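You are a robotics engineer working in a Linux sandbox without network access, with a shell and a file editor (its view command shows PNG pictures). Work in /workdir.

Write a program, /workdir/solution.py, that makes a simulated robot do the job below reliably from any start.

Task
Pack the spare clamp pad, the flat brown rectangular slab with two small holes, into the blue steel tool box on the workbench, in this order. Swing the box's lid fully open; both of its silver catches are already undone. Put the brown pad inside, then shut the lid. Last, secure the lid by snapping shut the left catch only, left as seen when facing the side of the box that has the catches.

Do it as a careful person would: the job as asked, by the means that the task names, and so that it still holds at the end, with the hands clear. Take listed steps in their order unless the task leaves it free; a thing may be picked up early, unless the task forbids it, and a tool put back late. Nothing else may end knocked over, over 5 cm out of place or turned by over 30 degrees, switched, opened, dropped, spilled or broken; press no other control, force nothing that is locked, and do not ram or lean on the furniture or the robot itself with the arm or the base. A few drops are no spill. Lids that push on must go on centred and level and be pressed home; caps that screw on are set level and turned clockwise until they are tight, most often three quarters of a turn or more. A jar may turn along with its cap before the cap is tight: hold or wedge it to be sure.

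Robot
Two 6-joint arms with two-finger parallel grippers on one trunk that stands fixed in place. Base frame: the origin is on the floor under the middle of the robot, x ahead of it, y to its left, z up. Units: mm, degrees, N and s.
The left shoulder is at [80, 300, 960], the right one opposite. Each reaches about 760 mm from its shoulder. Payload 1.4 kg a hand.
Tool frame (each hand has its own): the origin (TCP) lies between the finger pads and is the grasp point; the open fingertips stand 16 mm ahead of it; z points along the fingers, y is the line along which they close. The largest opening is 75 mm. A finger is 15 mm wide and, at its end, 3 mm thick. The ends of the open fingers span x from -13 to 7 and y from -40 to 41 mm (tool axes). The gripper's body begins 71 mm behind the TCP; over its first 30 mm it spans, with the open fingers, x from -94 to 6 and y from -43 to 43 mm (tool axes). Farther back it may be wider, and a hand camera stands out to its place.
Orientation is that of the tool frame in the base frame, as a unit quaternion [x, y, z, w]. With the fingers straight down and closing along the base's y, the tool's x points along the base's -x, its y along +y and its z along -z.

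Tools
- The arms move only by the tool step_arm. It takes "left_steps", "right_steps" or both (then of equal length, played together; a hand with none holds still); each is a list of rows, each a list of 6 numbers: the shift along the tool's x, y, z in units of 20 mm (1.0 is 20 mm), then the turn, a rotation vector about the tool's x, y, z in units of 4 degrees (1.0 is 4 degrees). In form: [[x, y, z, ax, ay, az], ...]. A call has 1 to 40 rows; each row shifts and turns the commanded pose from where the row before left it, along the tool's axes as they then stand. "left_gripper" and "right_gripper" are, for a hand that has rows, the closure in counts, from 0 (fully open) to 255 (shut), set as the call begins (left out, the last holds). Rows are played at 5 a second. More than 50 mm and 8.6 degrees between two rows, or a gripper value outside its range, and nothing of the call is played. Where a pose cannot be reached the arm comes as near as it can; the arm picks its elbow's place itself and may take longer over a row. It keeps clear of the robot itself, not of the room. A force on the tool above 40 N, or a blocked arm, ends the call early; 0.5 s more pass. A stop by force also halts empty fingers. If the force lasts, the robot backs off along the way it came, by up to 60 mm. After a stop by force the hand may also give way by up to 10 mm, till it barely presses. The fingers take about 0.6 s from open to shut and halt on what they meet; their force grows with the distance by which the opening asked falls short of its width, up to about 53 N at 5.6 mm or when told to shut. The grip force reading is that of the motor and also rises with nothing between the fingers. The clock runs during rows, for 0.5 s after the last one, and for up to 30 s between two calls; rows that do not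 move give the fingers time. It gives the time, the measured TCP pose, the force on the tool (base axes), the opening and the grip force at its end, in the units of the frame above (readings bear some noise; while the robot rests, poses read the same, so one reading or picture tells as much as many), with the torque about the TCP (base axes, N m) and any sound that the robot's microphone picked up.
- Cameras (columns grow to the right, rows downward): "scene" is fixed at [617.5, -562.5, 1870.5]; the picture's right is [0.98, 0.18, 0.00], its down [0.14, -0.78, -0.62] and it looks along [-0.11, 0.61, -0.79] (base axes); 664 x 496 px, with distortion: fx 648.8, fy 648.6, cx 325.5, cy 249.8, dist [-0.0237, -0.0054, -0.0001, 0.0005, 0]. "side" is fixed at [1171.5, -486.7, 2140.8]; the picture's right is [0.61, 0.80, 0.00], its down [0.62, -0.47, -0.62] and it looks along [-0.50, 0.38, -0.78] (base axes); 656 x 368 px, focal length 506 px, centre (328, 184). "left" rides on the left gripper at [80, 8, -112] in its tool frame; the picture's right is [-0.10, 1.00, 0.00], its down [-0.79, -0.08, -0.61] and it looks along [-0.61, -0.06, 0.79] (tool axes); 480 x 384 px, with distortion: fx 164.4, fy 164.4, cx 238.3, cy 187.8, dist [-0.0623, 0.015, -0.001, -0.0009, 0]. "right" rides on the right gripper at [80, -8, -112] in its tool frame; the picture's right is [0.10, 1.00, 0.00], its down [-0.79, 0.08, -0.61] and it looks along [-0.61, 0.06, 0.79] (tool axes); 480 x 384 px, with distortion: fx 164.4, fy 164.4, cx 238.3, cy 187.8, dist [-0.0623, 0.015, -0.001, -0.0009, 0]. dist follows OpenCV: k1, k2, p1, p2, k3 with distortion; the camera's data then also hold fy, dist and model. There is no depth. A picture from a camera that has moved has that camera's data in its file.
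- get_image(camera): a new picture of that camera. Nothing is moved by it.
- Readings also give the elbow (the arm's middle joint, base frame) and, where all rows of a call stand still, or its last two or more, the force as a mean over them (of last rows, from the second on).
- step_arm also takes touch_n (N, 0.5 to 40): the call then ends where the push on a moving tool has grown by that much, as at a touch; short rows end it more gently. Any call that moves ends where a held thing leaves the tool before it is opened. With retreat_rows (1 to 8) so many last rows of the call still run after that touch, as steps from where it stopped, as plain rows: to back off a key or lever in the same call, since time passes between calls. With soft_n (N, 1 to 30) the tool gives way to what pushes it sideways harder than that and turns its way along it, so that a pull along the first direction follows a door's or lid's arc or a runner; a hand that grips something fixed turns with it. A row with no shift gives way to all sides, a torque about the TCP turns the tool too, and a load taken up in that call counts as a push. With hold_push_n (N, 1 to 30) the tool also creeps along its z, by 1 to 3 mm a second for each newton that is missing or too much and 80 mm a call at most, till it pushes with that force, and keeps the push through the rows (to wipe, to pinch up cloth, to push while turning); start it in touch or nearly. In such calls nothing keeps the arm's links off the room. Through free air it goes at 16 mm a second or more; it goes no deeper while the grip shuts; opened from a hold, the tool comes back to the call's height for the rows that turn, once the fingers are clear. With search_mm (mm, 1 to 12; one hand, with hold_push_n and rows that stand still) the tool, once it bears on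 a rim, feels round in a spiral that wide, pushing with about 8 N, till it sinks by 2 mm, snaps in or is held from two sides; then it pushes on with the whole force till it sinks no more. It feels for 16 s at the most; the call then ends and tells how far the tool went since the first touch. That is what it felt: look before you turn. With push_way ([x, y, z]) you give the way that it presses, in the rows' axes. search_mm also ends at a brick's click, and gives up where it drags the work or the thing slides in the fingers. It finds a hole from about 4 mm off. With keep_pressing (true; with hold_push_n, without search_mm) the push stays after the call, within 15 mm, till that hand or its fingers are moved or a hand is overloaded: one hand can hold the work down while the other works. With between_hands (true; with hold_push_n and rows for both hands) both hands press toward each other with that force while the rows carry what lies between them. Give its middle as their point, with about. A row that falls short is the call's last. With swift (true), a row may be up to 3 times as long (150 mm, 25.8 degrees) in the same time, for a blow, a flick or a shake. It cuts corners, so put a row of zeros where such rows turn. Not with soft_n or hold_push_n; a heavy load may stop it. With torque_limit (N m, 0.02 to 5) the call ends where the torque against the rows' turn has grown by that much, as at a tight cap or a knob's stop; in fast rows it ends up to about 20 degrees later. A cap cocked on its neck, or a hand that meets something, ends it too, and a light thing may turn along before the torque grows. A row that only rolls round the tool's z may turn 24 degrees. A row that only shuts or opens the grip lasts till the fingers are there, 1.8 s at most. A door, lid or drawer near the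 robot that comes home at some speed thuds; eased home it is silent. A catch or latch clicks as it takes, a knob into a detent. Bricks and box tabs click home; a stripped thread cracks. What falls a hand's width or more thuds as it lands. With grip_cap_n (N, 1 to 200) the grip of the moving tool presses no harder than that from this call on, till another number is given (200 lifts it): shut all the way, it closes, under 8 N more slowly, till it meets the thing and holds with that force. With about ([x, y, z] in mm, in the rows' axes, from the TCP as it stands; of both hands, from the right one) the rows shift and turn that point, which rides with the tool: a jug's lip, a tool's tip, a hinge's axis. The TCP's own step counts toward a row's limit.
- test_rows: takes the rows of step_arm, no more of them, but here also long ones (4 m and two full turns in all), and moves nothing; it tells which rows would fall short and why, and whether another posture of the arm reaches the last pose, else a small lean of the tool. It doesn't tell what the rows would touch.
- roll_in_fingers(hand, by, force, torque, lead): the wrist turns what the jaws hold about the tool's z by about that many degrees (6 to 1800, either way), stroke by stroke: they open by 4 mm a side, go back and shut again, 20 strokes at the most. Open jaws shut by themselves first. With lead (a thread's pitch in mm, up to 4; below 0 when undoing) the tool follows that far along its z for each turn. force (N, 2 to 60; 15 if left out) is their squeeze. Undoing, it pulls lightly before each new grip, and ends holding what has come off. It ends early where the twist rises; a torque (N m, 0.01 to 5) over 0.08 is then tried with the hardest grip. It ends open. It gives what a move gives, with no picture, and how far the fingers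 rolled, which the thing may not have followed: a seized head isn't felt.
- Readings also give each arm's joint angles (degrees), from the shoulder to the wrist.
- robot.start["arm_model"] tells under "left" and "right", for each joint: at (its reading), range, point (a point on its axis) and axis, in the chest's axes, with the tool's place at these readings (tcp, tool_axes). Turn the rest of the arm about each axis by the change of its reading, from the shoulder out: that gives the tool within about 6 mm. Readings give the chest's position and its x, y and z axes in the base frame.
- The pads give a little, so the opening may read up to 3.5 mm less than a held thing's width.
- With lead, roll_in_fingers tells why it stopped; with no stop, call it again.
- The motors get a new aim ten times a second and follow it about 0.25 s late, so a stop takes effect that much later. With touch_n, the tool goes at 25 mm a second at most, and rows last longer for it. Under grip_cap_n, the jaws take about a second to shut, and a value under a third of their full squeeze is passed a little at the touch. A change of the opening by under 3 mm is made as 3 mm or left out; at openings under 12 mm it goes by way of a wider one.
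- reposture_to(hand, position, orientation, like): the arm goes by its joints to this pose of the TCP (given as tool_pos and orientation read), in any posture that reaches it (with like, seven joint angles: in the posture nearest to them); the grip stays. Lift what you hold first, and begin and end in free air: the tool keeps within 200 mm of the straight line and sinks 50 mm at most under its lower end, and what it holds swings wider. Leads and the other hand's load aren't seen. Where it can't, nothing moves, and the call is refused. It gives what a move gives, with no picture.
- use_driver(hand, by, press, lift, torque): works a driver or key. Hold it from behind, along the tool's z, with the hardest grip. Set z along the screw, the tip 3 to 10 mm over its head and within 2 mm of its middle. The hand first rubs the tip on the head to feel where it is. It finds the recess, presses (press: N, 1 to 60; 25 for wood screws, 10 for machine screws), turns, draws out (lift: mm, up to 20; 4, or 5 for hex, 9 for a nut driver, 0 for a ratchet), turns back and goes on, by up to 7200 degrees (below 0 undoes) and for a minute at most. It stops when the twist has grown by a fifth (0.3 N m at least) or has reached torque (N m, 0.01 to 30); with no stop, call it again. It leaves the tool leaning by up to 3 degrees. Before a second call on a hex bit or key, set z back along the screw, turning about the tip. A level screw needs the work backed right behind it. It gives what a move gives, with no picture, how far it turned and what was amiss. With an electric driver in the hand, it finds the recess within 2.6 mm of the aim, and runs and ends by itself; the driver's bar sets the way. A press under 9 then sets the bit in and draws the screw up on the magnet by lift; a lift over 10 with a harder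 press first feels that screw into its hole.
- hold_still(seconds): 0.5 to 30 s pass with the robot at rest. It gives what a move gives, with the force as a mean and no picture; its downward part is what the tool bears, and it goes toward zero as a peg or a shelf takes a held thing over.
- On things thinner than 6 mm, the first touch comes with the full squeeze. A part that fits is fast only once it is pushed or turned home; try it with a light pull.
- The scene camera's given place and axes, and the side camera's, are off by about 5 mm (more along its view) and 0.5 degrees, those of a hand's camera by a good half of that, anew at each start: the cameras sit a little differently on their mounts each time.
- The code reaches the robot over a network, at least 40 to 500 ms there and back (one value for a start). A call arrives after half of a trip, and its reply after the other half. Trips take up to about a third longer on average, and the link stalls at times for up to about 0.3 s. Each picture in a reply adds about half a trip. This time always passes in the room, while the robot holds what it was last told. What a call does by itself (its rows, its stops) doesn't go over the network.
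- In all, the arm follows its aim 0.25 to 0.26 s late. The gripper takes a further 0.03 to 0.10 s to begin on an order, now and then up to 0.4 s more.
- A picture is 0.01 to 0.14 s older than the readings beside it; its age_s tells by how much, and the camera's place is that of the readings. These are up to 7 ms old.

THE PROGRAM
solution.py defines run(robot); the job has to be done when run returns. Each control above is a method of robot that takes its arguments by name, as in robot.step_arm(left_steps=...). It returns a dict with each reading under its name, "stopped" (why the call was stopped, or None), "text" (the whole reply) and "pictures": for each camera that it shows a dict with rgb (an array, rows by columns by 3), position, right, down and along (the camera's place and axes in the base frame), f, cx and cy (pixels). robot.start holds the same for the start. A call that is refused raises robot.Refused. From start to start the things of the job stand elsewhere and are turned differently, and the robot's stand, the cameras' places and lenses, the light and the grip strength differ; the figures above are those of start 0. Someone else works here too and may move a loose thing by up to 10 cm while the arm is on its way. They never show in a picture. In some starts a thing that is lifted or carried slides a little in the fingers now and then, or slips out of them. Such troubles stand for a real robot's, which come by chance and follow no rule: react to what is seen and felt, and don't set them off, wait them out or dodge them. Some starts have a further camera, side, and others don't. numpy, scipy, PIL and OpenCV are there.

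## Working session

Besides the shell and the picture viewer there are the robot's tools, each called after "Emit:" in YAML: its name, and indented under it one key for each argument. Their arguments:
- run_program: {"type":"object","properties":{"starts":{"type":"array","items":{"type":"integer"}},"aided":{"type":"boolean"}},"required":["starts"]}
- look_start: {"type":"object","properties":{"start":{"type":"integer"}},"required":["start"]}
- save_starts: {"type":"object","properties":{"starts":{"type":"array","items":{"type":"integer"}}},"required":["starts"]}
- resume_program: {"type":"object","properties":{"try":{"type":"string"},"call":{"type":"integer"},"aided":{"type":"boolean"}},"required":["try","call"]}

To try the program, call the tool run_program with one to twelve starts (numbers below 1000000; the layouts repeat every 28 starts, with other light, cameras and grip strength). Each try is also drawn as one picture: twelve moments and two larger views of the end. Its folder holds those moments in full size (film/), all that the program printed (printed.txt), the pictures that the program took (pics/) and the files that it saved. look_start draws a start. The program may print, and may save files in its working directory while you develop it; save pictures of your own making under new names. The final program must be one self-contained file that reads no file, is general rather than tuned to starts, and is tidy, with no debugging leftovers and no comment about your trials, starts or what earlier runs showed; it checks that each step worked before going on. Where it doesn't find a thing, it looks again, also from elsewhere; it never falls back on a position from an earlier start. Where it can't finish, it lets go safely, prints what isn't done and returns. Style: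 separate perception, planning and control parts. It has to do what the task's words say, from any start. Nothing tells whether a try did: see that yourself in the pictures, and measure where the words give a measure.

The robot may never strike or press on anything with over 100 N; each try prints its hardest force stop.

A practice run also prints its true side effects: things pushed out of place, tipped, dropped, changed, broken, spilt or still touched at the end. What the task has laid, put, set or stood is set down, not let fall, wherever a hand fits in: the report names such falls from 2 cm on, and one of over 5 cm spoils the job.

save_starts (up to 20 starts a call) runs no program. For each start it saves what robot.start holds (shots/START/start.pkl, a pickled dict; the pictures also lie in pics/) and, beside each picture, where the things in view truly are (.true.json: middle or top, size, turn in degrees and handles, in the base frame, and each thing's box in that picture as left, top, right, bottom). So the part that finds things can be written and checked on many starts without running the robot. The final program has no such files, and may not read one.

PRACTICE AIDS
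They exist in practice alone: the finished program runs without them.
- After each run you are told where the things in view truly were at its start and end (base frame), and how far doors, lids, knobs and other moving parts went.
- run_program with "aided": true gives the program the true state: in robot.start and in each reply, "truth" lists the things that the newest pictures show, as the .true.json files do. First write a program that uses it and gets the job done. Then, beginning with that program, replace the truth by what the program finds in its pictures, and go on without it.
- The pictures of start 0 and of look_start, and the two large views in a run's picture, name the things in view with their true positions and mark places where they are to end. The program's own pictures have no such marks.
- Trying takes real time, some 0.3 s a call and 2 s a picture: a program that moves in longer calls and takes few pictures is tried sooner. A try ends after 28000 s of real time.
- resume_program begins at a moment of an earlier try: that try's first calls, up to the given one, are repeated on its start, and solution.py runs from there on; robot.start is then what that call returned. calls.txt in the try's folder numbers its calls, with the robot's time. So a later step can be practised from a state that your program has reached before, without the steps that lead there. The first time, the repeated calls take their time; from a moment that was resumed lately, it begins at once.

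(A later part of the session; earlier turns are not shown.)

View /workdir/runs/022_start3028/film.png

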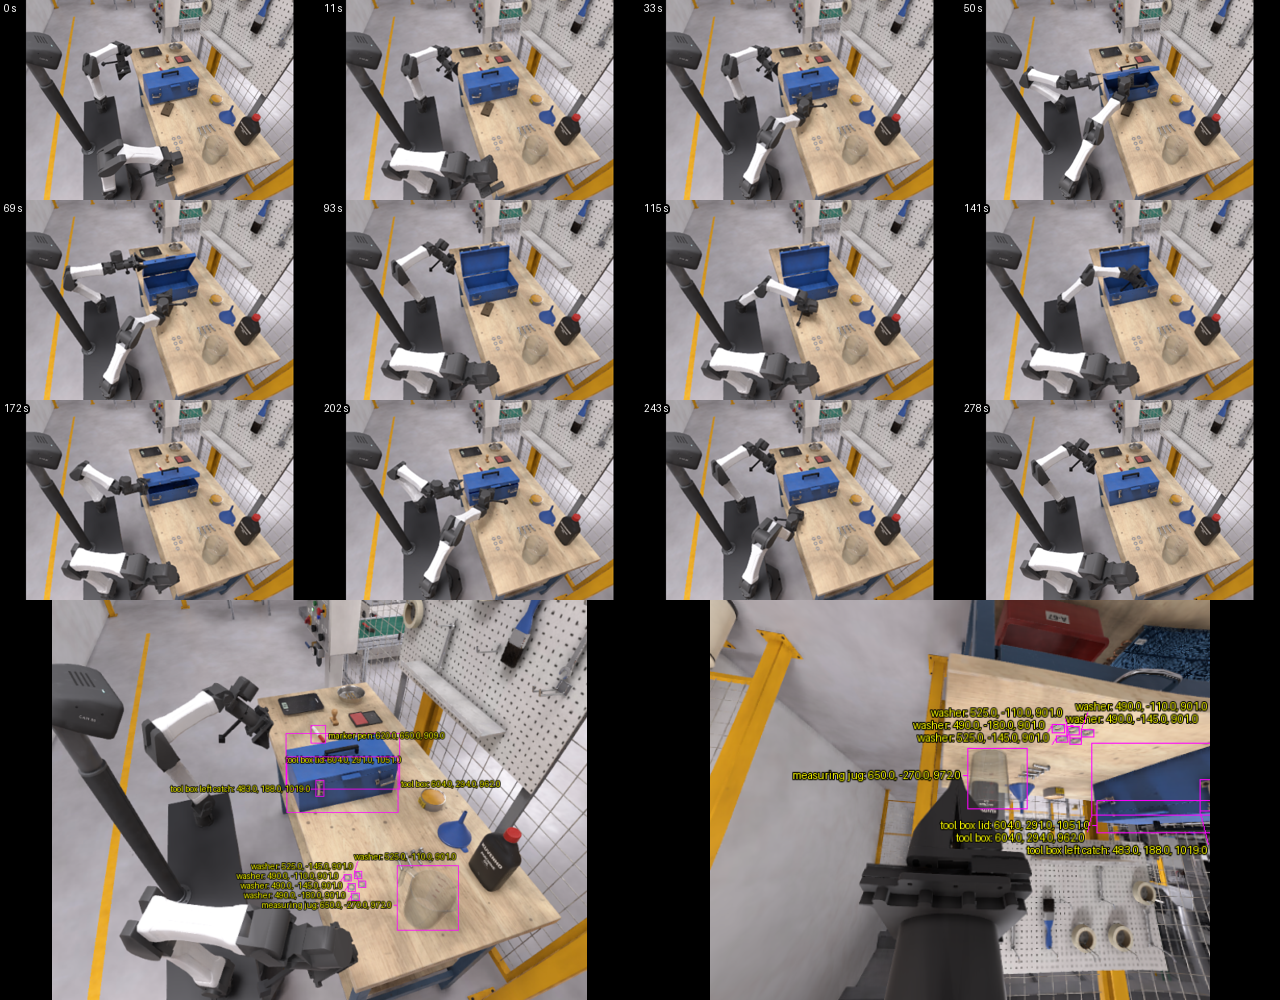

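Emit:
run_program:
  starts: [28015,56016,84017,112018,140021,168023,196024,224025,252026,280027,308004,336006]

```text
start 28015: the program ran to its end; ended at 274 s after 115 calls; force stops 0; side effects: none; picture: runs/023_start28015/film.png
truly, at the start (base frame, mm): tool box lid middle [655.0, 38.0, 1051.0], turned to -0.0 degrees (shut 0.0, open 100.0); spare clamp pad middle [614.0, -207.0, 909.0], turned -151.0 degrees; tool box middle [655.0, 41.0, 962.0], turned 0.0 degrees; tool box left catch middle [514.0, -65.0, 984.0], turned to 80.0 degrees (shut 0.0, open 80.0); washer middle [540.0, -360.0, 901.0], turned -90.0 degrees; washer middle [540.0, -395.0, 901.0], turned -90.0 degrees; washer middle [575.0, -360.0, 901.0], turned -90.0 degrees; washer middle [540.0, -430.0, 901.0], turned -90.0 degrees; washer middle [575.0, -395.0, 901.0], turned -90.0 degrees; right workbench drawer middle [648.0, -249.0, 778.0], slid to 0.0 (shut 0.0, open 415.0); marker pen middle [670.0, 400.0, 909.0], turned -82.0 degrees; left workbench drawer middle [648.0, 409.0, 778.0], slid to 0.0 (shut 0.0, open 415.0); bolt middle [720.0, -360.0, 909.0], turned -98.0 degrees; bolt middle [752.0, -360.0, 909.0], turned -92.0 degrees; sponge middle [780.0, 280.0, 916.0]; measuring jug middle [700.0, -520.0, 972.0], turned 110.0 degrees
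truly, at the end (base frame, mm): tool box lid middle [655.0, 38.0, 1051.0], turned to -0.0 degrees (shut 0.0, open 100.0); spare clamp pad middle [643.0, 54.0, 912.0], turned -156.0 degrees; tool box middle [655.0, 41.0, 962.0], turned 0.0 degrees; tool box left catch middle [535.0, -65.0, 1019.0], turned to 0.0 degrees (shut 0.0, open 80.0); washer middle [540.0, -395.0, 901.0], turned -90.0 degrees; washer middle [540.0, -430.0, 901.0], turned -90.0 degrees; washer middle [540.0, -360.0, 901.0], turned -90.0 degrees; washer middle [575.0, -395.0, 901.0], turned -90.0 degrees; washer middle [575.0, -360.0, 901.0], turned -90.0 degrees; parts scale tare button middle [574.0, 625.0, 919.0], slid to -0.0 (shut 0.0, open 2.0); marker pen middle [670.0, 400.0, 909.0], turned -82.0 degrees; measuring jug middle [700.0, -520.0, 972.0], turned 110.0 degrees; bolt middle [720.0, -360.0, 909.0], turned -98.0 degrees
truly, parts that move: tool box lid turns from 0 (shut) to 100 (open) degrees: -0 at the start, -0 to 100 on the way, -0 at the end; tool box left catch turns from 0 (shut) to 80 (open) degrees: 80 at the start, -0 to 80 on the way, 0 at the end; right workbench drawer slides from 0 (shut) to 415 (open) mm: 0 at the start, 0 to 0 on the way, 0 at the end; left workbench drawer slides from 0 (shut) to 415 (open) mm: 0 at the start, 0 to 0 on the way, 0 at the end; parts scale tare button slides from 0 (shut) to 2 (open) mm: -0 at the start, -0 to -0 on the way, -0 at the end; tool box right catch turns from 0 (shut) to 80 (open) degrees: 80 at the start, 80 to 80 on the way, 80 at the end
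Done.

start 56016: the program ran to its end; ended at 269 s after 116 calls; force stops 0; side effects: none; picture: runs/023_start56016/film.png
truly, at the start (base frame, mm): tool box lid middle [605.0, 38.0, 1051.0], turned to -0.0 degrees (shut 0.0, open 100.0); spare clamp pad middle [458.0, -248.0, 909.0], turned 129.0 degrees; tool box middle [605.0, 41.0, 962.0], turned 0.0 degrees; tool box left catch middle [464.0, -65.0, 984.0], turned to 80.0 degrees (shut 0.0, open 80.0); washer middle [490.0, -360.0, 901.0], turned -90.0 degrees; washer middle [490.0, -395.0, 901.0], turned -90.0 degrees; washer middle [490.0, -430.0, 901.0], turned -90.0 degrees; washer middle [525.0, -360.0, 901.0], turned -90.0 degrees; washer middle [525.0, -395.0, 901.0], turned -90.0 degrees; right workbench drawer middle [598.0, -249.0, 778.0], slid to 0.0 (shut 0.0, open 415.0); left workbench drawer middle [598.0, 409.0, 778.0], slid to 0.0 (shut 0.0, open 415.0); marker pen middle [620.0, 400.0, 909.0], turned -82.0 degrees; bolt middle [670.0, -360.0, 909.0], turned -98.0 degrees; parts scale tare button middle [524.0, 625.0, 919.0], slid to -0.0 (shut 0.0, open 2.0); bolt middle [702.0, -360.0, 909.0], turned -92.0 degrees; measuring jug middle [650.0, -520.0, 972.0], turned 110.0 degrees
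truly, at the end (base frame, mm): tool box lid middle [605.0, 38.0, 1051.0], turned to -0.0 degrees (shut 0.0, open 100.0); spare clamp pad middle [600.0, 48.0, 912.0], turned -162.0 degrees; tool box middle [605.0, 42.0, 962.0], turned 0.0 degrees; tool box left catch middle [485.0, -65.0, 1019.0], turned to 0.0 degrees (shut 0.0, open 80.0); washer middle [490.0, -395.0, 901.0], turned -90.0 degrees; washer middle [490.0, -430.0, 901.0], turned -90.0 degrees; washer middle [490.0, -360.0, 901.0], turned -90.0 degrees; washer middle [525.0, -395.0, 901.0], turned -90.0 degrees; washer middle [525.0, -360.0, 901.0], turned -90.0 degrees; parts scale tare button middle [524.0, 625.0, 919.0], slid to -0.0 (shut 0.0, open 2.0); marker pen middle [620.0, 400.0, 909.0], turned -82.0 degrees; measuring jug middle [650.0, -520.0, 972.0], turned 110.0 degrees; bolt middle [670.0, -360.0, 909.0], turned -98.0 degrees; bolt middle [702.0, -360.0, 909.0], turned -92.0 degrees; left workbench drawer middle [598.0, 409.0, 778.0], slid to 0.0 (shut 0.0, open 415.0); parts scale middle [610.0, 680.0, 909.0], turned -90.0 degrees
truly, parts that move: tool box lid turns from 0 (shut) to 100 (open) degrees: -0 at the start, -0 to 100 on the way, -0 at the end; tool box left catch turns from 0 (shut) to 80 (open) degrees: 80 at the start, -0 to 80 on the way, 0 at the end; right workbench drawer slides from 0 (shut) to 415 (open) mm: 0 at the start, 0 to 0 on the way, 0 at the end; left workbench drawer slides from 0 (shut) to 415 (open) mm: 0 at the start, 0 to 0 on the way, 0 at the end; parts scale tare button slides from 0 (shut) to 2 (open) mm: -0 at the start, -0 to -0 on the way, -0 at the end; tool box right catch turns from 0 (shut) to 80 (open) degrees: 80 at the start, 80 to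 80 on the way, 80 at the end
Done.

start 84017: the program ran to its end; ended at 266 s after 116 calls; force stops 0; side effects: none; picture: runs/023_start84017/film.png
truly, at the start (base frame, mm): tool box lid middle [605.0, 88.0, 1051.0], turned to -0.0 degrees (shut 0.0, open 100.0); spare clamp pad middle [518.0, -171.0, 909.0], turned 110.0 degrees; tool box middle [605.0, 91.0, 962.0], turned 0.0 degrees; tool box left catch middle [464.0, -15.0, 984.0], turned to 80.0 degrees (shut 0.0, open 80.0); washer middle [490.0, -310.0, 901.0], turned -90.0 degrees; washer middle [490.0, -345.0, 901.0], turned -90.0 degrees; washer middle [490.0, -380.0, 901.0], turned -90.0 degrees; washer middle [525.0, -310.0, 901.0], turned -90.0 degrees; washer middle [525.0, -345.0, 901.0], turned -90.0 degrees; right workbench drawer middle [598.0, -199.0, 778.0], slid to 0.0 (shut 0.0, open 415.0); marker pen middle [620.0, 450.0, 909.0], turned -82.0 degrees; left workbench drawer middle [598.0, 459.0, 778.0], slid to 0.0 (shut 0.0, open 415.0); bolt middle [670.0, -310.0, 909.0], turned -98.0 degrees; bolt middle [702.0, -310.0, 909.0], turned -92.0 degrees; measuring jug middle [650.0, -470.0, 972.0], turned 110.0 degrees; bolt middle [734.0, -310.0, 909.0], turned -86.0 degrees
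truly, at the end (base frame, mm): tool box lid middle [605.0, 88.0, 1051.0], turned to -0.0 degrees (shut 0.0, open 100.0); spare clamp pad middle [577.0, 83.0, 912.0], turned -162.0 degrees; tool box middle [605.0, 92.0, 962.0], turned 0.0 degrees; tool box left catch middle [485.0, -15.0, 1019.0], turned to 0.0 degrees (shut 0.0, open 80.0); washer middle [490.0, -380.0, 901.0], turned -90.0 degrees; washer middle [490.0, -345.0, 901.0], turned -90.0 degrees; washer middle [490.0, -310.0, 901.0], turned -90.0 degrees; washer middle [525.0, -345.0, 901.0], turned -90.0 degrees; washer middle [525.0, -310.0, 901.0], turned -90.0 degrees; measuring jug middle [650.0, -470.0, 972.0], turned 110.0 degrees; marker pen middle [620.0, 450.0, 909.0], turned -82.0 degrees; parts scale tare button middle [524.0, 675.0, 919.0], slid to -0.0 (shut 0.0, open 2.0); bolt middle [670.0, -310.0, 909.0], turned -98.0 degrees; bolt middle [702.0, -310.0, 909.0], turned -92.0 degrees; left workbench drawer middle [598.0, 459.0, 778.0], slid to 0.0 (shut 0.0, open 415.0); bolt middle [734.0, -310.0, 909.0], turned -86.0 degrees
truly, parts that move: tool box lid turns from 0 (shut) to 100 (open) degrees: -0 at the start, -0 to 100 on the way, -0 at the end; tool box left catch turns from 0 (shut) to 80 (open) degrees: 80 at the start, 0 to 80 on the way, 0 at the end; right workbench drawer slides from 0 (shut) to 415 (open) mm: 0 at the start, 0 to 0 on the way, 0 at the end; left workbench drawer slides from 0 (shut) to 415 (open) mm: 0 at the start, 0 to 0 on the way, 0 at the end; parts scale tare button slides from 0 (shut) to 2 (open) mm: -0 at the start, -0 to -0 on the way, -0 at the end; tool box right catch turns from 0 (shut) to 80 (open) degrees: 80 at the start, 80 to 80 on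 the way, 80 at the end
Done.

start 112018: the program ran to its end; ended at 319 s after 141 calls; force stops 0; side effects: none; picture: runs/023_start112018/film.png
truly, at the start (base frame, mm): tool box lid middle [655.0, 138.0, 1051.0], turned to -0.0 degrees (shut 0.0, open 100.0); spare clamp pad middle [562.0, -209.0, 909.0], turned -4.0 degrees; tool box middle [655.0, 141.0, 962.0], turned 0.0 degrees; tool box left catch middle [514.0, 35.0, 984.0], turned to 80.0 degrees (shut 0.0, open 80.0); washer middle [540.0, -295.0, 901.0], turned -90.0 degrees; washer middle [540.0, -330.0, 901.0], turned -90.0 degrees; washer middle [540.0, -260.0, 901.0], turned -90.0 degrees; washer middle [575.0, -295.0, 901.0], turned -90.0 degrees; washer middle [575.0, -260.0, 901.0], turned -90.0 degrees; right workbench drawer middle [648.0, -149.0, 778.0], slid to 0.0 (shut 0.0, open 415.0); bolt middle [720.0, -260.0, 909.0], turned -98.0 degrees; measuring jug middle [700.0, -420.0, 972.0], turned 110.0 degrees; bolt middle [752.0, -260.0, 909.0], turned -92.0 degrees; bolt middle [784.0, -260.0, 909.0], turned -86.0 degrees; left workbench drawer middle [648.0, 509.0, 778.0], slid to 0.0 (shut 0.0, open 415.0); marker pen middle [670.0, 500.0, 909.0], turned -82.0 degrees
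truly, at the end (base frame, mm): tool box lid middle [655.0, 138.0, 1051.0], turned to -0.0 degrees (shut 0.0, open 100.0); spare clamp pad middle [663.0, 133.0, 912.0], turned -2.0 degrees; tool box middle [655.0, 142.0, 962.0], turned 0.0 degrees; tool box left catch middle [535.0, 35.0, 1019.0], turned to 0.0 degrees (shut 0.0, open 80.0); washer middle [540.0, -330.0, 901.0], turned -90.0 degrees; washer middle [540.0, -295.0, 901.0], turned -90.0 degrees; washer middle [540.0, -260.0, 901.0], turned -90.0 degrees; washer middle [575.0, -295.0, 901.0], turned -90.0 degrees; washer middle [575.0, -260.0, 901.0], turned -90.0 degrees; measuring jug middle [700.0, -420.0, 972.0], turned 110.0 degrees; marker pen middle [670.0, 500.0, 909.0], turned -82.0 degrees; parts scale tare button middle [574.0, 725.0, 919.0], slid to -0.0 (shut 0.0, open 2.0)
truly, parts that move: tool box lid turns from 0 (shut) to 100 (open) degrees: -0 at the start, -0 to 100 on the way, -0 at the end; tool box left catch turns from 0 (shut) to 80 (open) degrees: 80 at the start, -0 to 80 on the way, 0 at the end; right workbench drawer slides from 0 (shut) to 415 (open) mm: 0 at the start, 0 to 0 on the way, 0 at the end; left workbench drawer slides from 0 (shut) to 415 (open) mm: 0 at the start, 0 to 0 on the way, 0 at the end; parts scale tare button slides from 0 (shut) to 2 (open) mm: -0 at the start, -0 to -0 on the way, -0 at the end; tool box right catch turns from 0 (shut) to 80 (open) degrees: 80 at the start, 80 to 80 on the way, 80 at the end
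Done.

start 140021: the program ran to its end; ended at 406 s after 150 calls; force stops 0; side effects: none; picture: runs/023_start140021/film.png
truly, at the start (base frame, mm): tool box lid middle [655.0, 138.0, 1051.0], turned to -0.0 degrees (shut 0.0, open 100.0); spare clamp pad middle [539.0, -179.0, 909.0], turned -109.0 degrees; tool box middle [655.0, 141.0, 962.0], turned 0.0 degrees; tool box left catch middle [514.0, 35.0, 984.0], turned to 80.0 degrees (shut 0.0, open 80.0); washer middle [540.0, -295.0, 901.0], turned -90.0 degrees; washer middle [540.0, -330.0, 901.0], turned -90.0 degrees; washer middle [540.0, -260.0, 901.0], turned -90.0 degrees; washer middle [575.0, -295.0, 901.0], turned -90.0 degrees; washer middle [575.0, -260.0, 901.0], turned -90.0 degrees; right workbench drawer middle [648.0, -149.0, 778.0], slid to 0.0 (shut 0.0, open 415.0); bolt middle [720.0, -260.0, 909.0], turned -98.0 degrees; measuring jug middle [700.0, -420.0, 972.0], turned 110.0 degrees; bolt middle [752.0, -260.0, 909.0], turned -92.0 degrees; bolt middle [784.0, -260.0, 909.0], turned -86.0 degrees; left workbench drawer middle [648.0, 509.0, 778.0], slid to 0.0 (shut 0.0, open 415.0); marker pen middle [670.0, 500.0, 909.0], turned -82.0 degrees
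truly, at the end (base frame, mm): tool box lid middle [655.0, 138.0, 1051.0], turned to -0.0 degrees (shut 0.0, open 100.0); spare clamp pad middle [664.0, 138.0, 912.0], turned 175.0 degrees; tool box middle [655.0, 142.0, 962.0], turned 0.0 degrees; tool box left catch middle [535.0, 35.0, 1019.0], turned to 0.0 degrees (shut 0.0, open 80.0); washer middle [540.0, -330.0, 901.0], turned -90.0 degrees; washer middle [540.0, -295.0, 901.0], turned -90.0 degrees; washer middle [540.0, -260.0, 901.0], turned -90.0 degrees; washer middle [575.0, -295.0, 901.0], turned -90.0 degrees; washer middle [575.0, -260.0, 901.0], turned -90.0 degrees; measuring jug middle [700.0, -420.0, 972.0], turned 110.0 degrees; marker pen middle [670.0, 500.0, 909.0], turned -82.0 degrees; bolt middle [720.0, -260.0, 909.0], turned -98.0 degrees
truly, parts that move: tool box lid turns from 0 (shut) to 100 (open) degrees: -0 at the start, -0 to 100 on the way, -0 at the end; tool box left catch turns from 0 (shut) to 80 (open) degrees: 80 at the start, -0 to 80 on the way, 0 at the end; right workbench drawer slides from 0 (shut) to 415 (open) mm: 0 at the start, 0 to 0 on the way, 0 at the end; left workbench drawer slides from 0 (shut) to 415 (open) mm: 0 at the start, 0 to 0 on the way, 0 at the end; parts scale tare button slides from 0 (shut) to 2 (open) mm: -0 at the start, -0 to -0 on the way, -0 at the end; tool box right catch turns from 0 (shut) to 80 (open) degrees: 80 at the start, 80 to 80 on the way, 80 at the end
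Setback: the pad has slipped out of the fingers
Done.

start 168023: the program ran to its end; ended at 329 s after 134 calls; force stops 0; side effects: none; picture: runs/023_start168023/film.png
truly, at the start (base frame, mm): tool box lid middle [655.0, 138.0, 1051.0], turned to -0.0 degrees (shut 0.0, open 100.0); spare clamp pad middle [581.0, -38.0, 909.0], turned 178.0 degrees; tool box middle [655.0, 141.0, 962.0], turned 0.0 degrees; tool box left catch middle [514.0, 35.0, 984.0], turned to 80.0 degrees (shut 0.0, open 80.0); washer middle [540.0, -295.0, 901.0], turned -90.0 degrees; washer middle [540.0, -330.0, 901.0], turned -90.0 degrees; washer middle [540.0, -260.0, 901.0], turned -90.0 degrees; washer middle [575.0, -295.0, 901.0], turned -90.0 degrees; washer middle [575.0, -260.0, 901.0], turned -90.0 degrees; right workbench drawer middle [648.0, -149.0, 778.0], slid to 0.0 (shut 0.0, open 415.0); bolt middle [720.0, -260.0, 909.0], turned -98.0 degrees; measuring jug middle [700.0, -420.0, 972.0], turned 110.0 degrees; bolt middle [752.0, -260.0, 909.0], turned -92.0 degrees; bolt middle [784.0, -260.0, 909.0], turned -86.0 degrees; left workbench drawer middle [648.0, 509.0, 778.0], slid to 0.0 (shut 0.0, open 415.0); marker pen middle [670.0, 500.0, 909.0], turned -82.0 degrees
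truly, at the end (base frame, mm): tool box lid middle [655.0, 138.0, 1051.0], turned to -0.0 degrees (shut 0.0, open 100.0); spare clamp pad middle [643.0, 137.0, 912.0], turned 159.0 degrees; tool box middle [655.0, 142.0, 962.0], turned 0.0 degrees; tool box left catch middle [535.0, 35.0, 1019.0], turned to 0.0 degrees (shut 0.0, open 80.0); washer middle [540.0, -330.0, 901.0], turned -90.0 degrees; washer middle [540.0, -295.0, 901.0], turned -90.0 degrees; washer middle [540.0, -260.0, 901.0], turned -90.0 degrees; washer middle [575.0, -295.0, 901.0], turned -90.0 degrees; washer middle [575.0, -260.0, 901.0], turned -90.0 degrees; measuring jug middle [700.0, -420.0, 972.0], turned 110.0 degrees; marker pen middle [670.0, 500.0, 909.0], turned -82.0 degrees
truly, parts that move: tool box lid turns from 0 (shut) to 100 (open) degrees: -0 at the start, -0 to 100 on the way, -0 at the end; tool box left catch turns from 0 (shut) to 80 (open) degrees: 80 at the start, -0 to 80 on the way, 0 at the end; right workbench drawer slides from 0 (shut) to 415 (open) mm: 0 at the start, 0 to 0 on the way, 0 at the end; left workbench drawer slides from 0 (shut) to 415 (open) mm: 0 at the start, 0 to 0 on the way, 0 at the end; parts scale tare button slides from 0 (shut) to 2 (open) mm: -0 at the start, -0 to -0 on the way, -0 at the end; tool box right catch turns from 0 (shut) to 80 (open) degrees: 80 at the start, 80 to 80 on the way, 80 at the end
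Done.

start 196024: the program ran to its end; ended at 483 s after 220 calls; force stops 0; side effects: none; picture: runs/023_start196024/film.png
truly, at the start (base frame, mm): tool box lid middle [655.0, 6.0, 1061.0], turned to -0.0 degrees (shut 0.0, open 100.0); spare clamp pad middle [539.0, -120.0, 909.0], turned -164.0 degrees; tool box middle [655.0, 0.0, 972.0], turned -1.0 degrees; tool box left catch middle [512.0, -100.0, 1005.0], turned to 79.8 degrees (shut 0.0, open 80.0); washer middle [540.0, -410.0, 901.0], turned -90.0 degrees; washer middle [540.0, -445.0, 901.0], turned -90.0 degrees; washer middle [575.0, -410.0, 901.0], turned -90.0 degrees; washer middle [575.0, -445.0, 901.0], turned -90.0 degrees; washer middle [540.0, -480.0, 901.0], turned -90.0 degrees; right workbench drawer middle [648.0, -299.0, 778.0], slid to 0.0 (shut 0.0, open 415.0); marker pen middle [670.0, 350.0, 909.0], turned -82.0 degrees; left workbench drawer middle [648.0, 359.0, 778.0], slid to 0.0 (shut 0.0, open 415.0); parts scale tare button middle [574.0, 575.0, 919.0], slid to -0.0 (shut 0.0, open 2.0); bolt middle [720.0, -410.0, 909.0], turned -98.0 degrees; bolt middle [752.0, -410.0, 909.0], turned -92.0 degrees; sponge middle [780.0, 230.0, 916.0]
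truly, at the end (base frame, mm): tool box lid middle [655.0, -11.0, 1051.0], turned to -0.0 degrees (shut 0.0, open 100.0); spare clamp pad middle [649.0, -6.0, 912.0], turned -164.0 degrees; tool box middle [655.0, -7.0, 962.0], turned -1.0 degrees; tool box left catch middle [532.0, -111.0, 1019.0], turned to 0.0 degrees (shut 0.0, open 80.0); washer middle [540.0, -410.0, 901.0], turned -90.0 degrees; washer middle [540.0, -445.0, 901.0], turned -90.0 degrees; washer middle [540.0, -480.0, 901.0], turned -90.0 degrees; washer middle [575.0, -410.0, 901.0], turned -90.0 degrees; washer middle [575.0, -445.0, 901.0], turned -90.0 degrees; parts scale tare button middle [574.0, 575.0, 919.0], slid to -0.0 (shut 0.0, open 2.0); marker pen middle [670.0, 350.0, 909.0], turned -82.0 degrees; measuring jug middle [700.0, -570.0, 972.0], turned 110.0 degrees; bolt middle [720.0, -410.0, 909.0], turned -98.0 degrees; parts scale middle [660.0, 630.0, 909.0], turned -90.0 degrees; left workbench drawer middle [648.0, 359.0, 778.0], slid to 0.0 (shut 0.0, open 415.0)
truly, parts that move: tool box lid turns from 0 (shut) to 100 (open) degrees: -0 at the start, -0 to 100 on the way, -0 at the end; tool box left catch turns from 0 (shut) to 80 (open) degrees: 79.8 at the start, -0 to 80 on the way, 0 at the end; right workbench drawer slides from 0 (shut) to 415 (open) mm: 0 at the start, 0 to 0 on the way, 0 at the end; left workbench drawer slides from 0 (shut) to 415 (open) mm: 0 at the start, 0 to 0 on the way, 0 at the end; parts scale tare button slides from 0 (shut) to 2 (open) mm: -0 at the start, -0 to -0 on the way, -0 at the end; tool box right catch turns from 0 (shut) to 80 (open) degrees: 80 at the start, 80 to 80 on the way, 80 at the end
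Setback: the pad has slipped out of the fingers
Done.

start 224025: the program ran to its end; ended at 317 s after 144 calls; force stops 0; side effects: none; picture: runs/023_start224025/film.png
truly, at the start (base frame, mm): tool box lid middle [705.0, 88.0, 1051.0], turned to -0.0 degrees (shut 0.0, open 100.0); spare clamp pad middle [656.0, -113.0, 909.0], turned 23.0 degrees; tool box middle [705.0, 91.0, 962.0], turned 0.0 degrees; tool box left catch middle [564.0, -15.0, 984.0], turned to 80.0 degrees (shut 0.0, open 80.0); washer middle [590.0, -310.0, 901.0], turned -90.0 degrees; washer middle [590.0, -345.0, 901.0], turned -90.0 degrees; washer middle [590.0, -380.0, 901.0], turned -90.0 degrees; washer middle [625.0, -310.0, 901.0], turned -90.0 degrees; washer middle [625.0, -345.0, 901.0], turned -90.0 degrees; right workbench drawer middle [698.0, -199.0, 778.0], slid to 0.0 (shut 0.0, open 415.0); left workbench drawer middle [698.0, 459.0, 778.0], slid to 0.0 (shut 0.0, open 415.0); marker pen middle [720.0, 450.0, 909.0], turned -82.0 degrees; bolt middle [770.0, -310.0, 909.0], turned -98.0 degrees; bolt middle [802.0, -310.0, 909.0], turned -92.0 degrees; measuring jug middle [750.0, -470.0, 972.0], turned 110.0 degrees; sponge middle [830.0, 330.0, 916.0]
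truly, at the end (base frame, mm): tool box lid middle [705.0, 88.0, 1051.0], turned to -0.0 degrees (shut 0.0, open 100.0); spare clamp pad middle [714.0, 75.0, 912.0], turned -23.0 degrees; tool box middle [705.0, 92.0, 962.0], turned 0.0 degrees; tool box left catch middle [585.0, -15.0, 1019.0], turned to 0.0 degrees (shut 0.0, open 80.0); washer middle [590.0, -380.0, 901.0], turned -90.0 degrees; washer middle [590.0, -345.0, 901.0], turned -90.0 degrees; washer middle [590.0, -310.0, 901.0], turned -90.0 degrees; washer middle [625.0, -345.0, 901.0], turned -90.0 degrees; washer middle [625.0, -310.0, 901.0], turned -90.0 degrees; marker pen middle [720.0, 450.0, 909.0], turned -82.0 degrees; measuring jug middle [750.0, -470.0, 972.0], turned 110.0 degrees
truly, parts that move: tool box lid turns from 0 (shut) to 100 (open) degrees: -0 at the start, -0 to 100 on the way, -0 at the end; tool box left catch turns from 0 (shut) to 80 (open) degrees: 80 at the start, -0 to 80 on the way, 0 at the end; right workbench drawer slides from 0 (shut) to 415 (open) mm: 0 at the start, 0 to 0 on the way, 0 at the end; left workbench drawer slides from 0 (shut) to 415 (open) mm: 0 at the start, 0 to 0 on the way, 0 at the end; parts scale tare button slides from 0 (shut) to 2 (open) mm: -0 at the start, -0 to -0 on the way, -0 at the end; tool box right catch turns from 0 (shut) to 80 (open) degrees: 80 at the start, 80 to 80 on the way, 80 at the end
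Done.

start 252026: the program ran to its end; ended at 282 s after 114 calls; force stops 0; side effects: none; picture: runs/023_start252026/film.png
truly, at the start (base frame, mm): tool box lid middle [655.0, -62.0, 1051.0], turned to -0.0 degrees (shut 0.0, open 100.0); spare clamp pad middle [608.0, -248.0, 909.0], turned -164.0 degrees; tool box middle [655.0, -59.0, 962.0], turned 0.0 degrees; tool box left catch middle [514.0, -165.0, 984.0], turned to 80.0 degrees (shut 0.0, open 80.0); washer middle [540.0, -460.0, 901.0], turned -90.0 degrees; washer middle [575.0, -460.0, 901.0], turned -90.0 degrees; washer middle [540.0, -495.0, 901.0], turned -90.0 degrees; washer middle [575.0, -495.0, 901.0], turned -90.0 degrees; left workbench drawer middle [648.0, 309.0, 778.0], slid to 0.0 (shut 0.0, open 415.0); washer middle [540.0, -530.0, 901.0], turned -90.0 degrees; marker pen middle [670.0, 300.0, 909.0], turned -82.0 degrees; right workbench drawer middle [648.0, -349.0, 778.0], slid to 0.0 (shut 0.0, open 415.0); parts scale tare button middle [574.0, 525.0, 919.0], slid to -0.0 (shut 0.0, open 2.0); bolt middle [720.0, -460.0, 909.0], turned -98.0 degrees; parts scale middle [660.0, 580.0, 909.0], turned -90.0 degrees; bolt middle [752.0, -460.0, 909.0], turned -92.0 degrees
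truly, at the end (base frame, mm): tool box lid middle [655.0, -62.0, 1051.0], turned to -0.0 degrees (shut 0.0, open 100.0); spare clamp pad middle [665.0, -54.0, 912.0], turned -173.0 degrees; tool box middle [655.0, -59.0, 962.0], turned 0.0 degrees; tool box left catch middle [535.0, -165.0, 1019.0], turned to 0.0 degrees (shut 0.0, open 80.0); washer middle [540.0, -460.0, 901.0], turned -90.0 degrees; washer middle [540.0, -495.0, 901.0], turned -90.0 degrees; washer middle [540.0, -530.0, 901.0], turned -90.0 degrees; washer middle [575.0, -460.0, 901.0], turned -90.0 degrees; washer middle [575.0, -495.0, 901.0], turned -90.0 degrees; parts scale tare button middle [574.0, 525.0, 919.0], slid to -0.0 (shut 0.0, open 2.0); marker pen middle [670.0, 300.0, 909.0], turned -82.0 degrees; parts scale middle [660.0, 580.0, 909.0], turned -90.0 degrees; bolt middle [720.0, -460.0, 909.0], turned -98.0 degrees; right workbench drawer middle [648.0, -349.0, 778.0], slid to 0.0 (shut 0.0, open 415.0); measuring jug middle [700.0, -620.0, 972.0], turned 110.0 degrees
truly, parts that move: tool box lid turns from 0 (shut) to 100 (open) degrees: -0 at the start, -0 to 100 on the way, -0 at the end; tool box left catch turns from 0 (shut) to 80 (open) degrees: 80 at the start, -0 to 80 on the way, 0 at the end; left workbench drawer slides from 0 (shut) to 415 (open) mm: 0 at the start, 0 to 0 on the way, 0 at the end; right workbench drawer slides from 0 (shut) to 415 (open) mm: 0 at the start, 0 to 0 on the way, 0 at the end; parts scale tare button slides from 0 (shut) to 2 (open) mm: -0 at the start, -0 to -0 on the way, -0 at the end; tool box right catch turns from 0 (shut) to 80 (open) degrees: 80 at the start, 80 to 80 on the way, 80 at the end
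Done.

start 280027: the program ran to its end; ended at 313 s after 140 calls; force stops 0; side effects: none; picture: runs/023_start280027/film.png
truly, at the start (base frame, mm): tool box lid middle [605.0, 138.0, 1051.0], turned to -0.0 degrees (shut 0.0, open 100.0); spare clamp pad middle [563.0, -167.0, 909.0], turned 109.0 degrees; tool box middle [605.0, 141.0, 962.0], turned 0.0 degrees; tool box left catch middle [464.0, 35.0, 984.0], turned to 80.0 degrees (shut 0.0, open 80.0); washer middle [490.0, -295.0, 901.0], turned -90.0 degrees; washer middle [490.0, -330.0, 901.0], turned -90.0 degrees; washer middle [490.0, -260.0, 901.0], turned -90.0 degrees; washer middle [525.0, -295.0, 901.0], turned -90.0 degrees; washer middle [525.0, -260.0, 901.0], turned -90.0 degrees; right workbench drawer middle [598.0, -149.0, 778.0], slid to 0.0 (shut 0.0, open 415.0); bolt middle [670.0, -260.0, 909.0], turned -98.0 degrees; marker pen middle [620.0, 500.0, 909.0], turned -82.0 degrees; left workbench drawer middle [598.0, 509.0, 778.0], slid to 0.0 (shut 0.0, open 415.0); measuring jug middle [650.0, -420.0, 972.0], turned 110.0 degrees; bolt middle [702.0, -260.0, 909.0], turned -92.0 degrees; bolt middle [734.0, -260.0, 909.0], turned -86.0 degrees
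truly, at the end (base frame, mm): tool box lid middle [607.0, 140.0, 1051.0], turned to -0.0 degrees (shut 0.0, open 100.0); spare clamp pad middle [648.0, 144.0, 912.0], turned -180.0 degrees; tool box middle [607.0, 143.0, 962.0], turned 0.0 degrees; tool box left catch middle [487.0, 37.0, 1019.0], turned to 0.0 degrees (shut 0.0, open 80.0); washer middle [490.0, -330.0, 901.0], turned -90.0 degrees; washer middle [490.0, -295.0, 901.0], turned -90.0 degrees; washer middle [490.0, -260.0, 901.0], turned -90.0 degrees; washer middle [525.0, -295.0, 901.0], turned -90.0 degrees; washer middle [525.0, -260.0, 901.0], turned -90.0 degrees; measuring jug middle [650.0, -420.0, 972.0], turned 110.0 degrees; marker pen middle [620.0, 500.0, 909.0], turned -82.0 degrees; bolt middle [670.0, -260.0, 909.0], turned -98.0 degrees; parts scale tare button middle [524.0, 725.0, 919.0], slid to -0.0 (shut 0.0, open 2.0); left workbench drawer middle [598.0, 509.0, 778.0], slid to 0.0 (shut 0.0, open 415.0); sponge middle [730.0, 380.0, 916.0]; bolt middle [702.0, -260.0, 909.0], turned -92.0 degrees
truly, parts that move: tool box lid turns from 0 (shut) to 100 (open) degrees: -0 at the start, -0 to 100 on the way, -0 at the end; tool box left catch turns from 0 (shut) to 80 (open) degrees: 80 at the start, -0 to 80 on the way, 0 at the end; right workbench drawer slides from 0 (shut) to 415 (open) mm: 0 at the start, 0 to 0 on the way, 0 at the end; left workbench drawer slides from 0 (shut) to 415 (open) mm: 0 at the start, 0 to 0 on the way, 0 at the end; parts scale tare button slides from 0 (shut) to 2 (open) mm: -0 at the start, -0 to -0 on the way, -0 at the end; tool box right catch turns from 0 (shut) to 80 (open) degrees: 80 at the start, 80 to 80 on the way, 80 at the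 end
Done.

start 308004: the program ran to its end; ended at 350 s after 157 calls; force stops 0; side effects: none; picture: runs/023_start308004/film.png
truly, at the start (base frame, mm): tool box lid middle [604.0, 301.0, 1060.0], turned to -0.0 degrees (shut 0.0, open 100.0); spare clamp pad middle [530.0, 130.0, 909.0], turned -128.0 degrees; tool box middle [604.0, 297.0, 971.0], turned 0.0 degrees; tool box left catch middle [463.0, 193.0, 1002.0], turned to 80.0 degrees (shut 0.0, open 80.0); washer middle [490.0, -180.0, 901.0], turned -90.0 degrees; washer middle [490.0, -145.0, 901.0], turned -90.0 degrees; washer middle [490.0, -110.0, 901.0], turned -90.0 degrees; washer middle [525.0, -145.0, 901.0], turned -90.0 degrees; washer middle [525.0, -110.0, 901.0], turned -90.0 degrees; measuring jug middle [650.0, -270.0, 972.0], turned 110.0 degrees; bolt middle [670.0, -110.0, 909.0], turned -98.0 degrees; right workbench drawer middle [598.0, 1.0, 778.0], slid to 0.0 (shut 0.0, open 415.0); bolt middle [702.0, -110.0, 909.0], turned -92.0 degrees; marker pen middle [620.0, 650.0, 909.0], turned -82.0 degrees
truly, at the end (base frame, mm): tool box lid middle [611.0, 306.0, 1051.0], turned to -0.0 degrees (shut 0.0, open 100.0); spare clamp pad middle [698.0, 314.0, 912.0], turned 178.0 degrees; tool box middle [610.0, 309.0, 962.0], turned 1.0 degrees; tool box left catch middle [492.0, 200.0, 1019.0], turned to 0.0 degrees (shut 0.0, open 80.0); washer middle [490.0, -180.0, 901.0], turned -90.0 degrees; washer middle [490.0, -145.0, 901.0], turned -90.0 degrees; measuring jug middle [650.0, -270.0, 972.0], turned 110.0 degrees; washer middle [525.0, -145.0, 901.0], turned -90.0 degrees; washer middle [490.0, -110.0, 901.0], turned -90.0 degrees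; washer middle [525.0, -110.0, 901.0], turned -90.0 degrees; marker pen middle [620.0, 650.0, 909.0], turned -82.0 degrees
truly, parts that move: tool box lid turns from 0 (shut) to 100 (open) degrees: -0 at the start, -0 to 100 on the way, -0 at the end; tool box left catch turns from 0 (shut) to 80 (open) degrees: 80 at the start, -0 to 80 on the way, 0 at the end; right workbench drawer slides from 0 (shut) to 415 (open) mm: 0 at the start, 0 to 0 on the way, 0 at the end; left workbench drawer slides from 0 (shut) to 415 (open) mm: 0 at the start, 0 to 0 on the way, 0 at the end; tool box right catch turns from 0 (shut) to 80 (open) degrees: 79.9 at the start, 79.9 to 80 on the way, 80 at the end
Setback: the lid isn't fully open
Done.

start 336006: the program ran to its end; ended at 336 s after 142 calls; force stops 0; side effects: none; picture: runs/023_start336006/film.png
truly, at the start (base frame, mm): tool box lid middle [704.0, 1.0, 1060.0], turned to -0.0 degrees (shut 0.0, open 100.0); spare clamp pad middle [567.0, -161.0, 909.0], turned 47.0 degrees; tool box middle [704.0, -4.0, 971.0], turned -1.0 degrees; tool box left catch middle [562.0, -106.0, 1003.0], turned to 80.0 degrees (shut 0.0, open 80.0); washer middle [590.0, -410.0, 901.0], turned -90.0 degrees; washer middle [590.0, -445.0, 901.0], turned -90.0 degrees; washer middle [625.0, -410.0, 901.0], turned -90.0 degrees; washer middle [590.0, -480.0, 901.0], turned -90.0 degrees; washer middle [625.0, -445.0, 901.0], turned -90.0 degrees; right workbench drawer middle [698.0, -299.0, 778.0], slid to 0.0 (shut 0.0, open 415.0); left workbench drawer middle [698.0, 359.0, 778.0], slid to 0.0 (shut 0.0, open 415.0); marker pen middle [720.0, 350.0, 909.0], turned -82.0 degrees; parts scale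 tare button middle [624.0, 575.0, 919.0], slid to -0.0 (shut 0.0, open 2.0); bolt middle [770.0, -410.0, 909.0], turned -98.0 degrees; bolt middle [802.0, -410.0, 909.0], turned -92.0 degrees; sponge middle [830.0, 230.0, 916.0]
truly, at the end (base frame, mm): tool box lid middle [704.0, -14.0, 1051.0], turned to -0.0 degrees (shut 0.0, open 100.0); spare clamp pad middle [678.0, -6.0, 912.0], turned 20.0 degrees; tool box middle [704.0, -11.0, 962.0], turned -1.0 degrees; tool box left catch middle [582.0, -115.0, 1019.0], turned to 0.0 degrees (shut 0.0, open 80.0); washer middle [590.0, -410.0, 901.0], turned -90.0 degrees; washer middle [590.0, -445.0, 901.0], turned -90.0 degrees; washer middle [590.0, -480.0, 901.0], turned -90.0 degrees; washer middle [625.0, -410.0, 901.0], turned -90.0 degrees; washer middle [625.0, -445.0, 901.0], turned -90.0 degrees; parts scale tare button middle [624.0, 575.0, 919.0], slid to -0.0 (shut 0.0, open 2.0); marker pen middle [720.0, 350.0, 909.0], turned -82.0 degrees
truly, parts that move: tool box lid turns from 0 (shut) to 100 (open) degrees: -0 at the start, -0 to 100 on the way, -0 at the end; tool box left catch turns from 0 (shut) to 80 (open) degrees: 80 at the start, -0 to 80 on the way, 0 at the end; right workbench drawer slides from 0 (shut) to 415 (open) mm: 0 at the start, 0 to 0 on the way, 0 at the end; left workbench drawer slides from 0 (shut) to 415 (open) mm: 0 at the start, 0 to 0 on the way, 0 at the end; parts scale tare button slides from 0 (shut) to 2 (open) mm: -0 at the start, -0 to -0 on the way, -0 at the end; tool box right catch turns from 0 (shut) to 80 (open) degrees: 80 at the start, 80 to 80 on the way, 80 at the end
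Done.
```

View /workdir/runs/023_start308004/film.png

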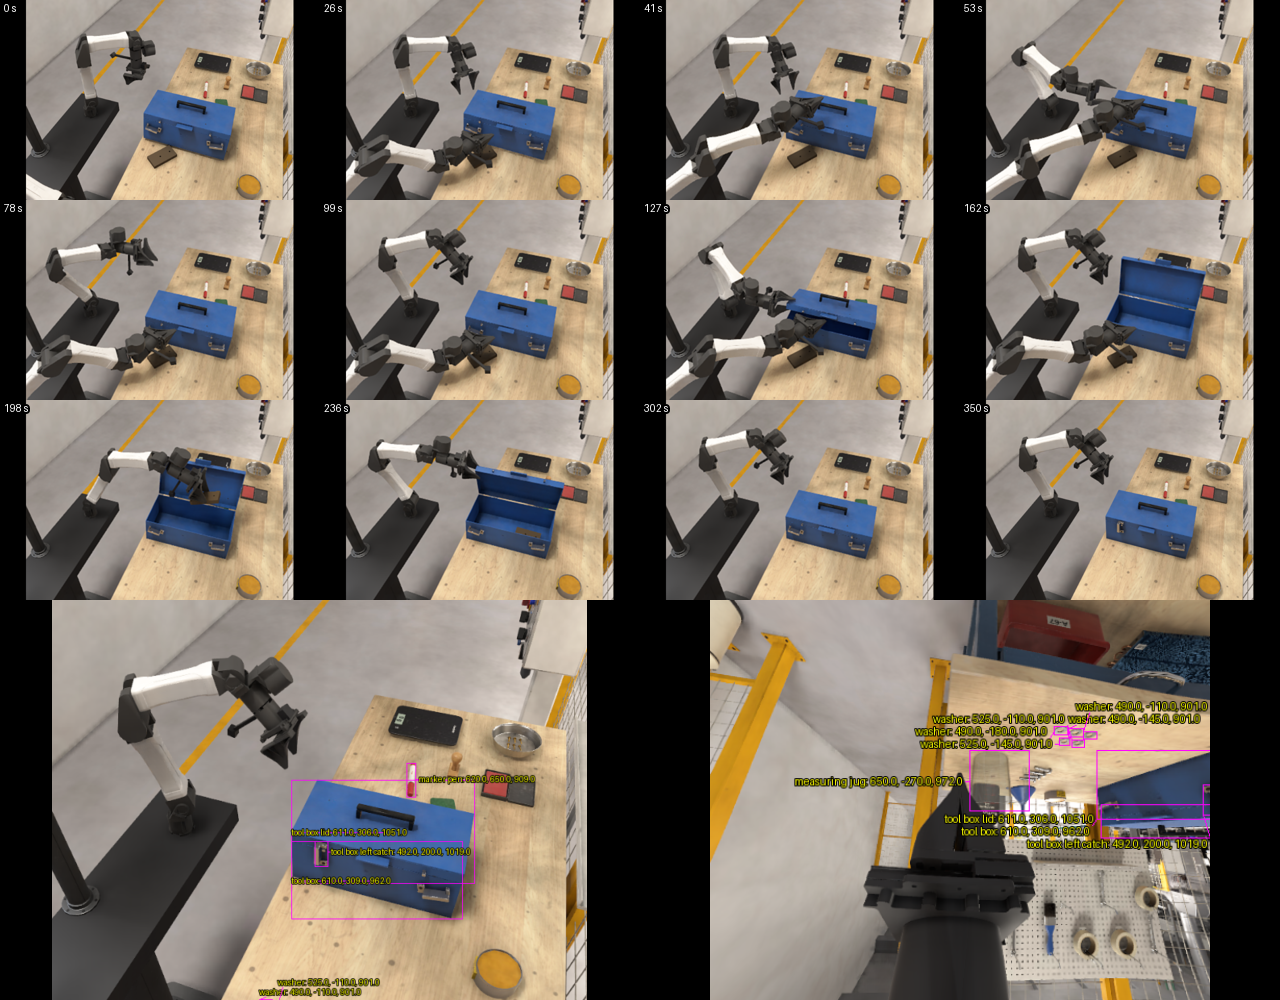

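```bash
cd /workdir && ls runs/023_start308004/pics | grep png | tr '\n' ' '; echo; cat dev/show.py | head -30; ls runs/023_start140021/pics | grep png | tr '\n' ' '; echo;  ls runs/023_start196024/pics | grep png | tr '\n' ' '
```

```text
000_left.png 000_right.png 000_scene.png 000_side.png 004_scene.png 005_left.png 007_left.png 008_right.png 011_right.png 014_scene.png 015_side.png 016_right.png 030_scene.png 031_side.png 032_left.png 056_scene.png 057_scene.png 060_right.png 071_left.png 099_scene.png 100_scene.png 103_left.png 105_left.png 109_left.png 112_left.png 113_left.png 118_left.png 121_left.png 125_left.png 128_left.png 142_right.png 163_scene.png 165_right.png 189_right.png 
# show.py RUN call... [-k scale] [-c cols] [-f]: pictures with fit overlay
import sys; from common import *
a=sys.argv[1:]; k=1.0; cols=3; over='-n' not in a; crop=None
a=[x for x in a if x!='-n']
if '-k' in a: i=a.index('-k'); k=float(a[i+1]); del a[i:i+2]
if '-c' in a: i=a.index('-c'); cols=int(a[i+1]); del a[i:i+2]
if '-z' in a: i=a.index('-z'); crop=list(map(int,a[i+1].split(','))); del a[i:i+2]
L=log(a[0]); F=pickle.load(open(f'/workdir/runs/{a[0]}/fits.pkl','rb')); ims=[]
for i in map(int,a[1:]):
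    for c,p in L[i][2]['pictures'].items():
        im=cv2.resize(p['rgb'],None,fx=k,fy=k,interpolation=cv2.INTER_CUBIC)
        for f in F:
            if f[0]==i and over:
                for q,g in zip(f[3],f[4]): cv2.circle(im,tuple(np.round((q+.5)*k-.5).astype(int)),1,((0,255,0) if f[5] else (255,255,0)) if g else (255,0,0),-1)
        if crop: im=im[int(crop[1]*k):int(crop[3]*k),int(crop[0]*k):int(crop[2]*k)].copy()
        cv2.putText(im,f'{i} {c}',(4,14),0,.5,(255,255,0),1); ims.append(im)
save('/workdir/view/z.png',grid(ims,min(cols,len(ims))))
000_left.png 000_right.png 000_scene.png 000_side.png 004_scene.png 005_left.png 008_left.png 009_right.png 012_right.png 015_right.png 025_left.png 050_scene.png 051_scene.png 054_right.png 056_right.png 061_right.png 065_right.png 070_right.png 075_left.png 079_left.png 093_scene.png 094_scene.png 096_left.png 101_left.png 110_left.png 113_left.png 114_left.png 117_left.png 122_left.png 125_left.png 136_right.png 161_scene.png 163_right.png 184_right.png 
000_left.png 000_right.png 000_scene.png 000_side.png 004_scene.png 005_left.png 008_left.png 009_right.png 012_right.png 015_scene.png 016_side.png 017_right.png 029_scene.png 030_side.png 031_left.png 058_scene.png 059_scene.png 062_right.png 065_right.png 076_right.png 079_right.png 082_right.png 094_right.png 097_right.png 099_right.png 113_right.png 114_scene.png 115_side.png 117_scene.png 119_right.png 123_right.png 135_scene.png 136_scene.png 138_left.png 151_scene.png 153_right.png 155_right.png 163_scene.png 164_scene.png 166_right.png 169_right.png 176_right.png 178_right.png 179_right.png 185_right.png 186_scene.png 188_right.png 192_right.png 196_left.png 207_right.png 234_scene.png 236_right.png 256_right.png 
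```

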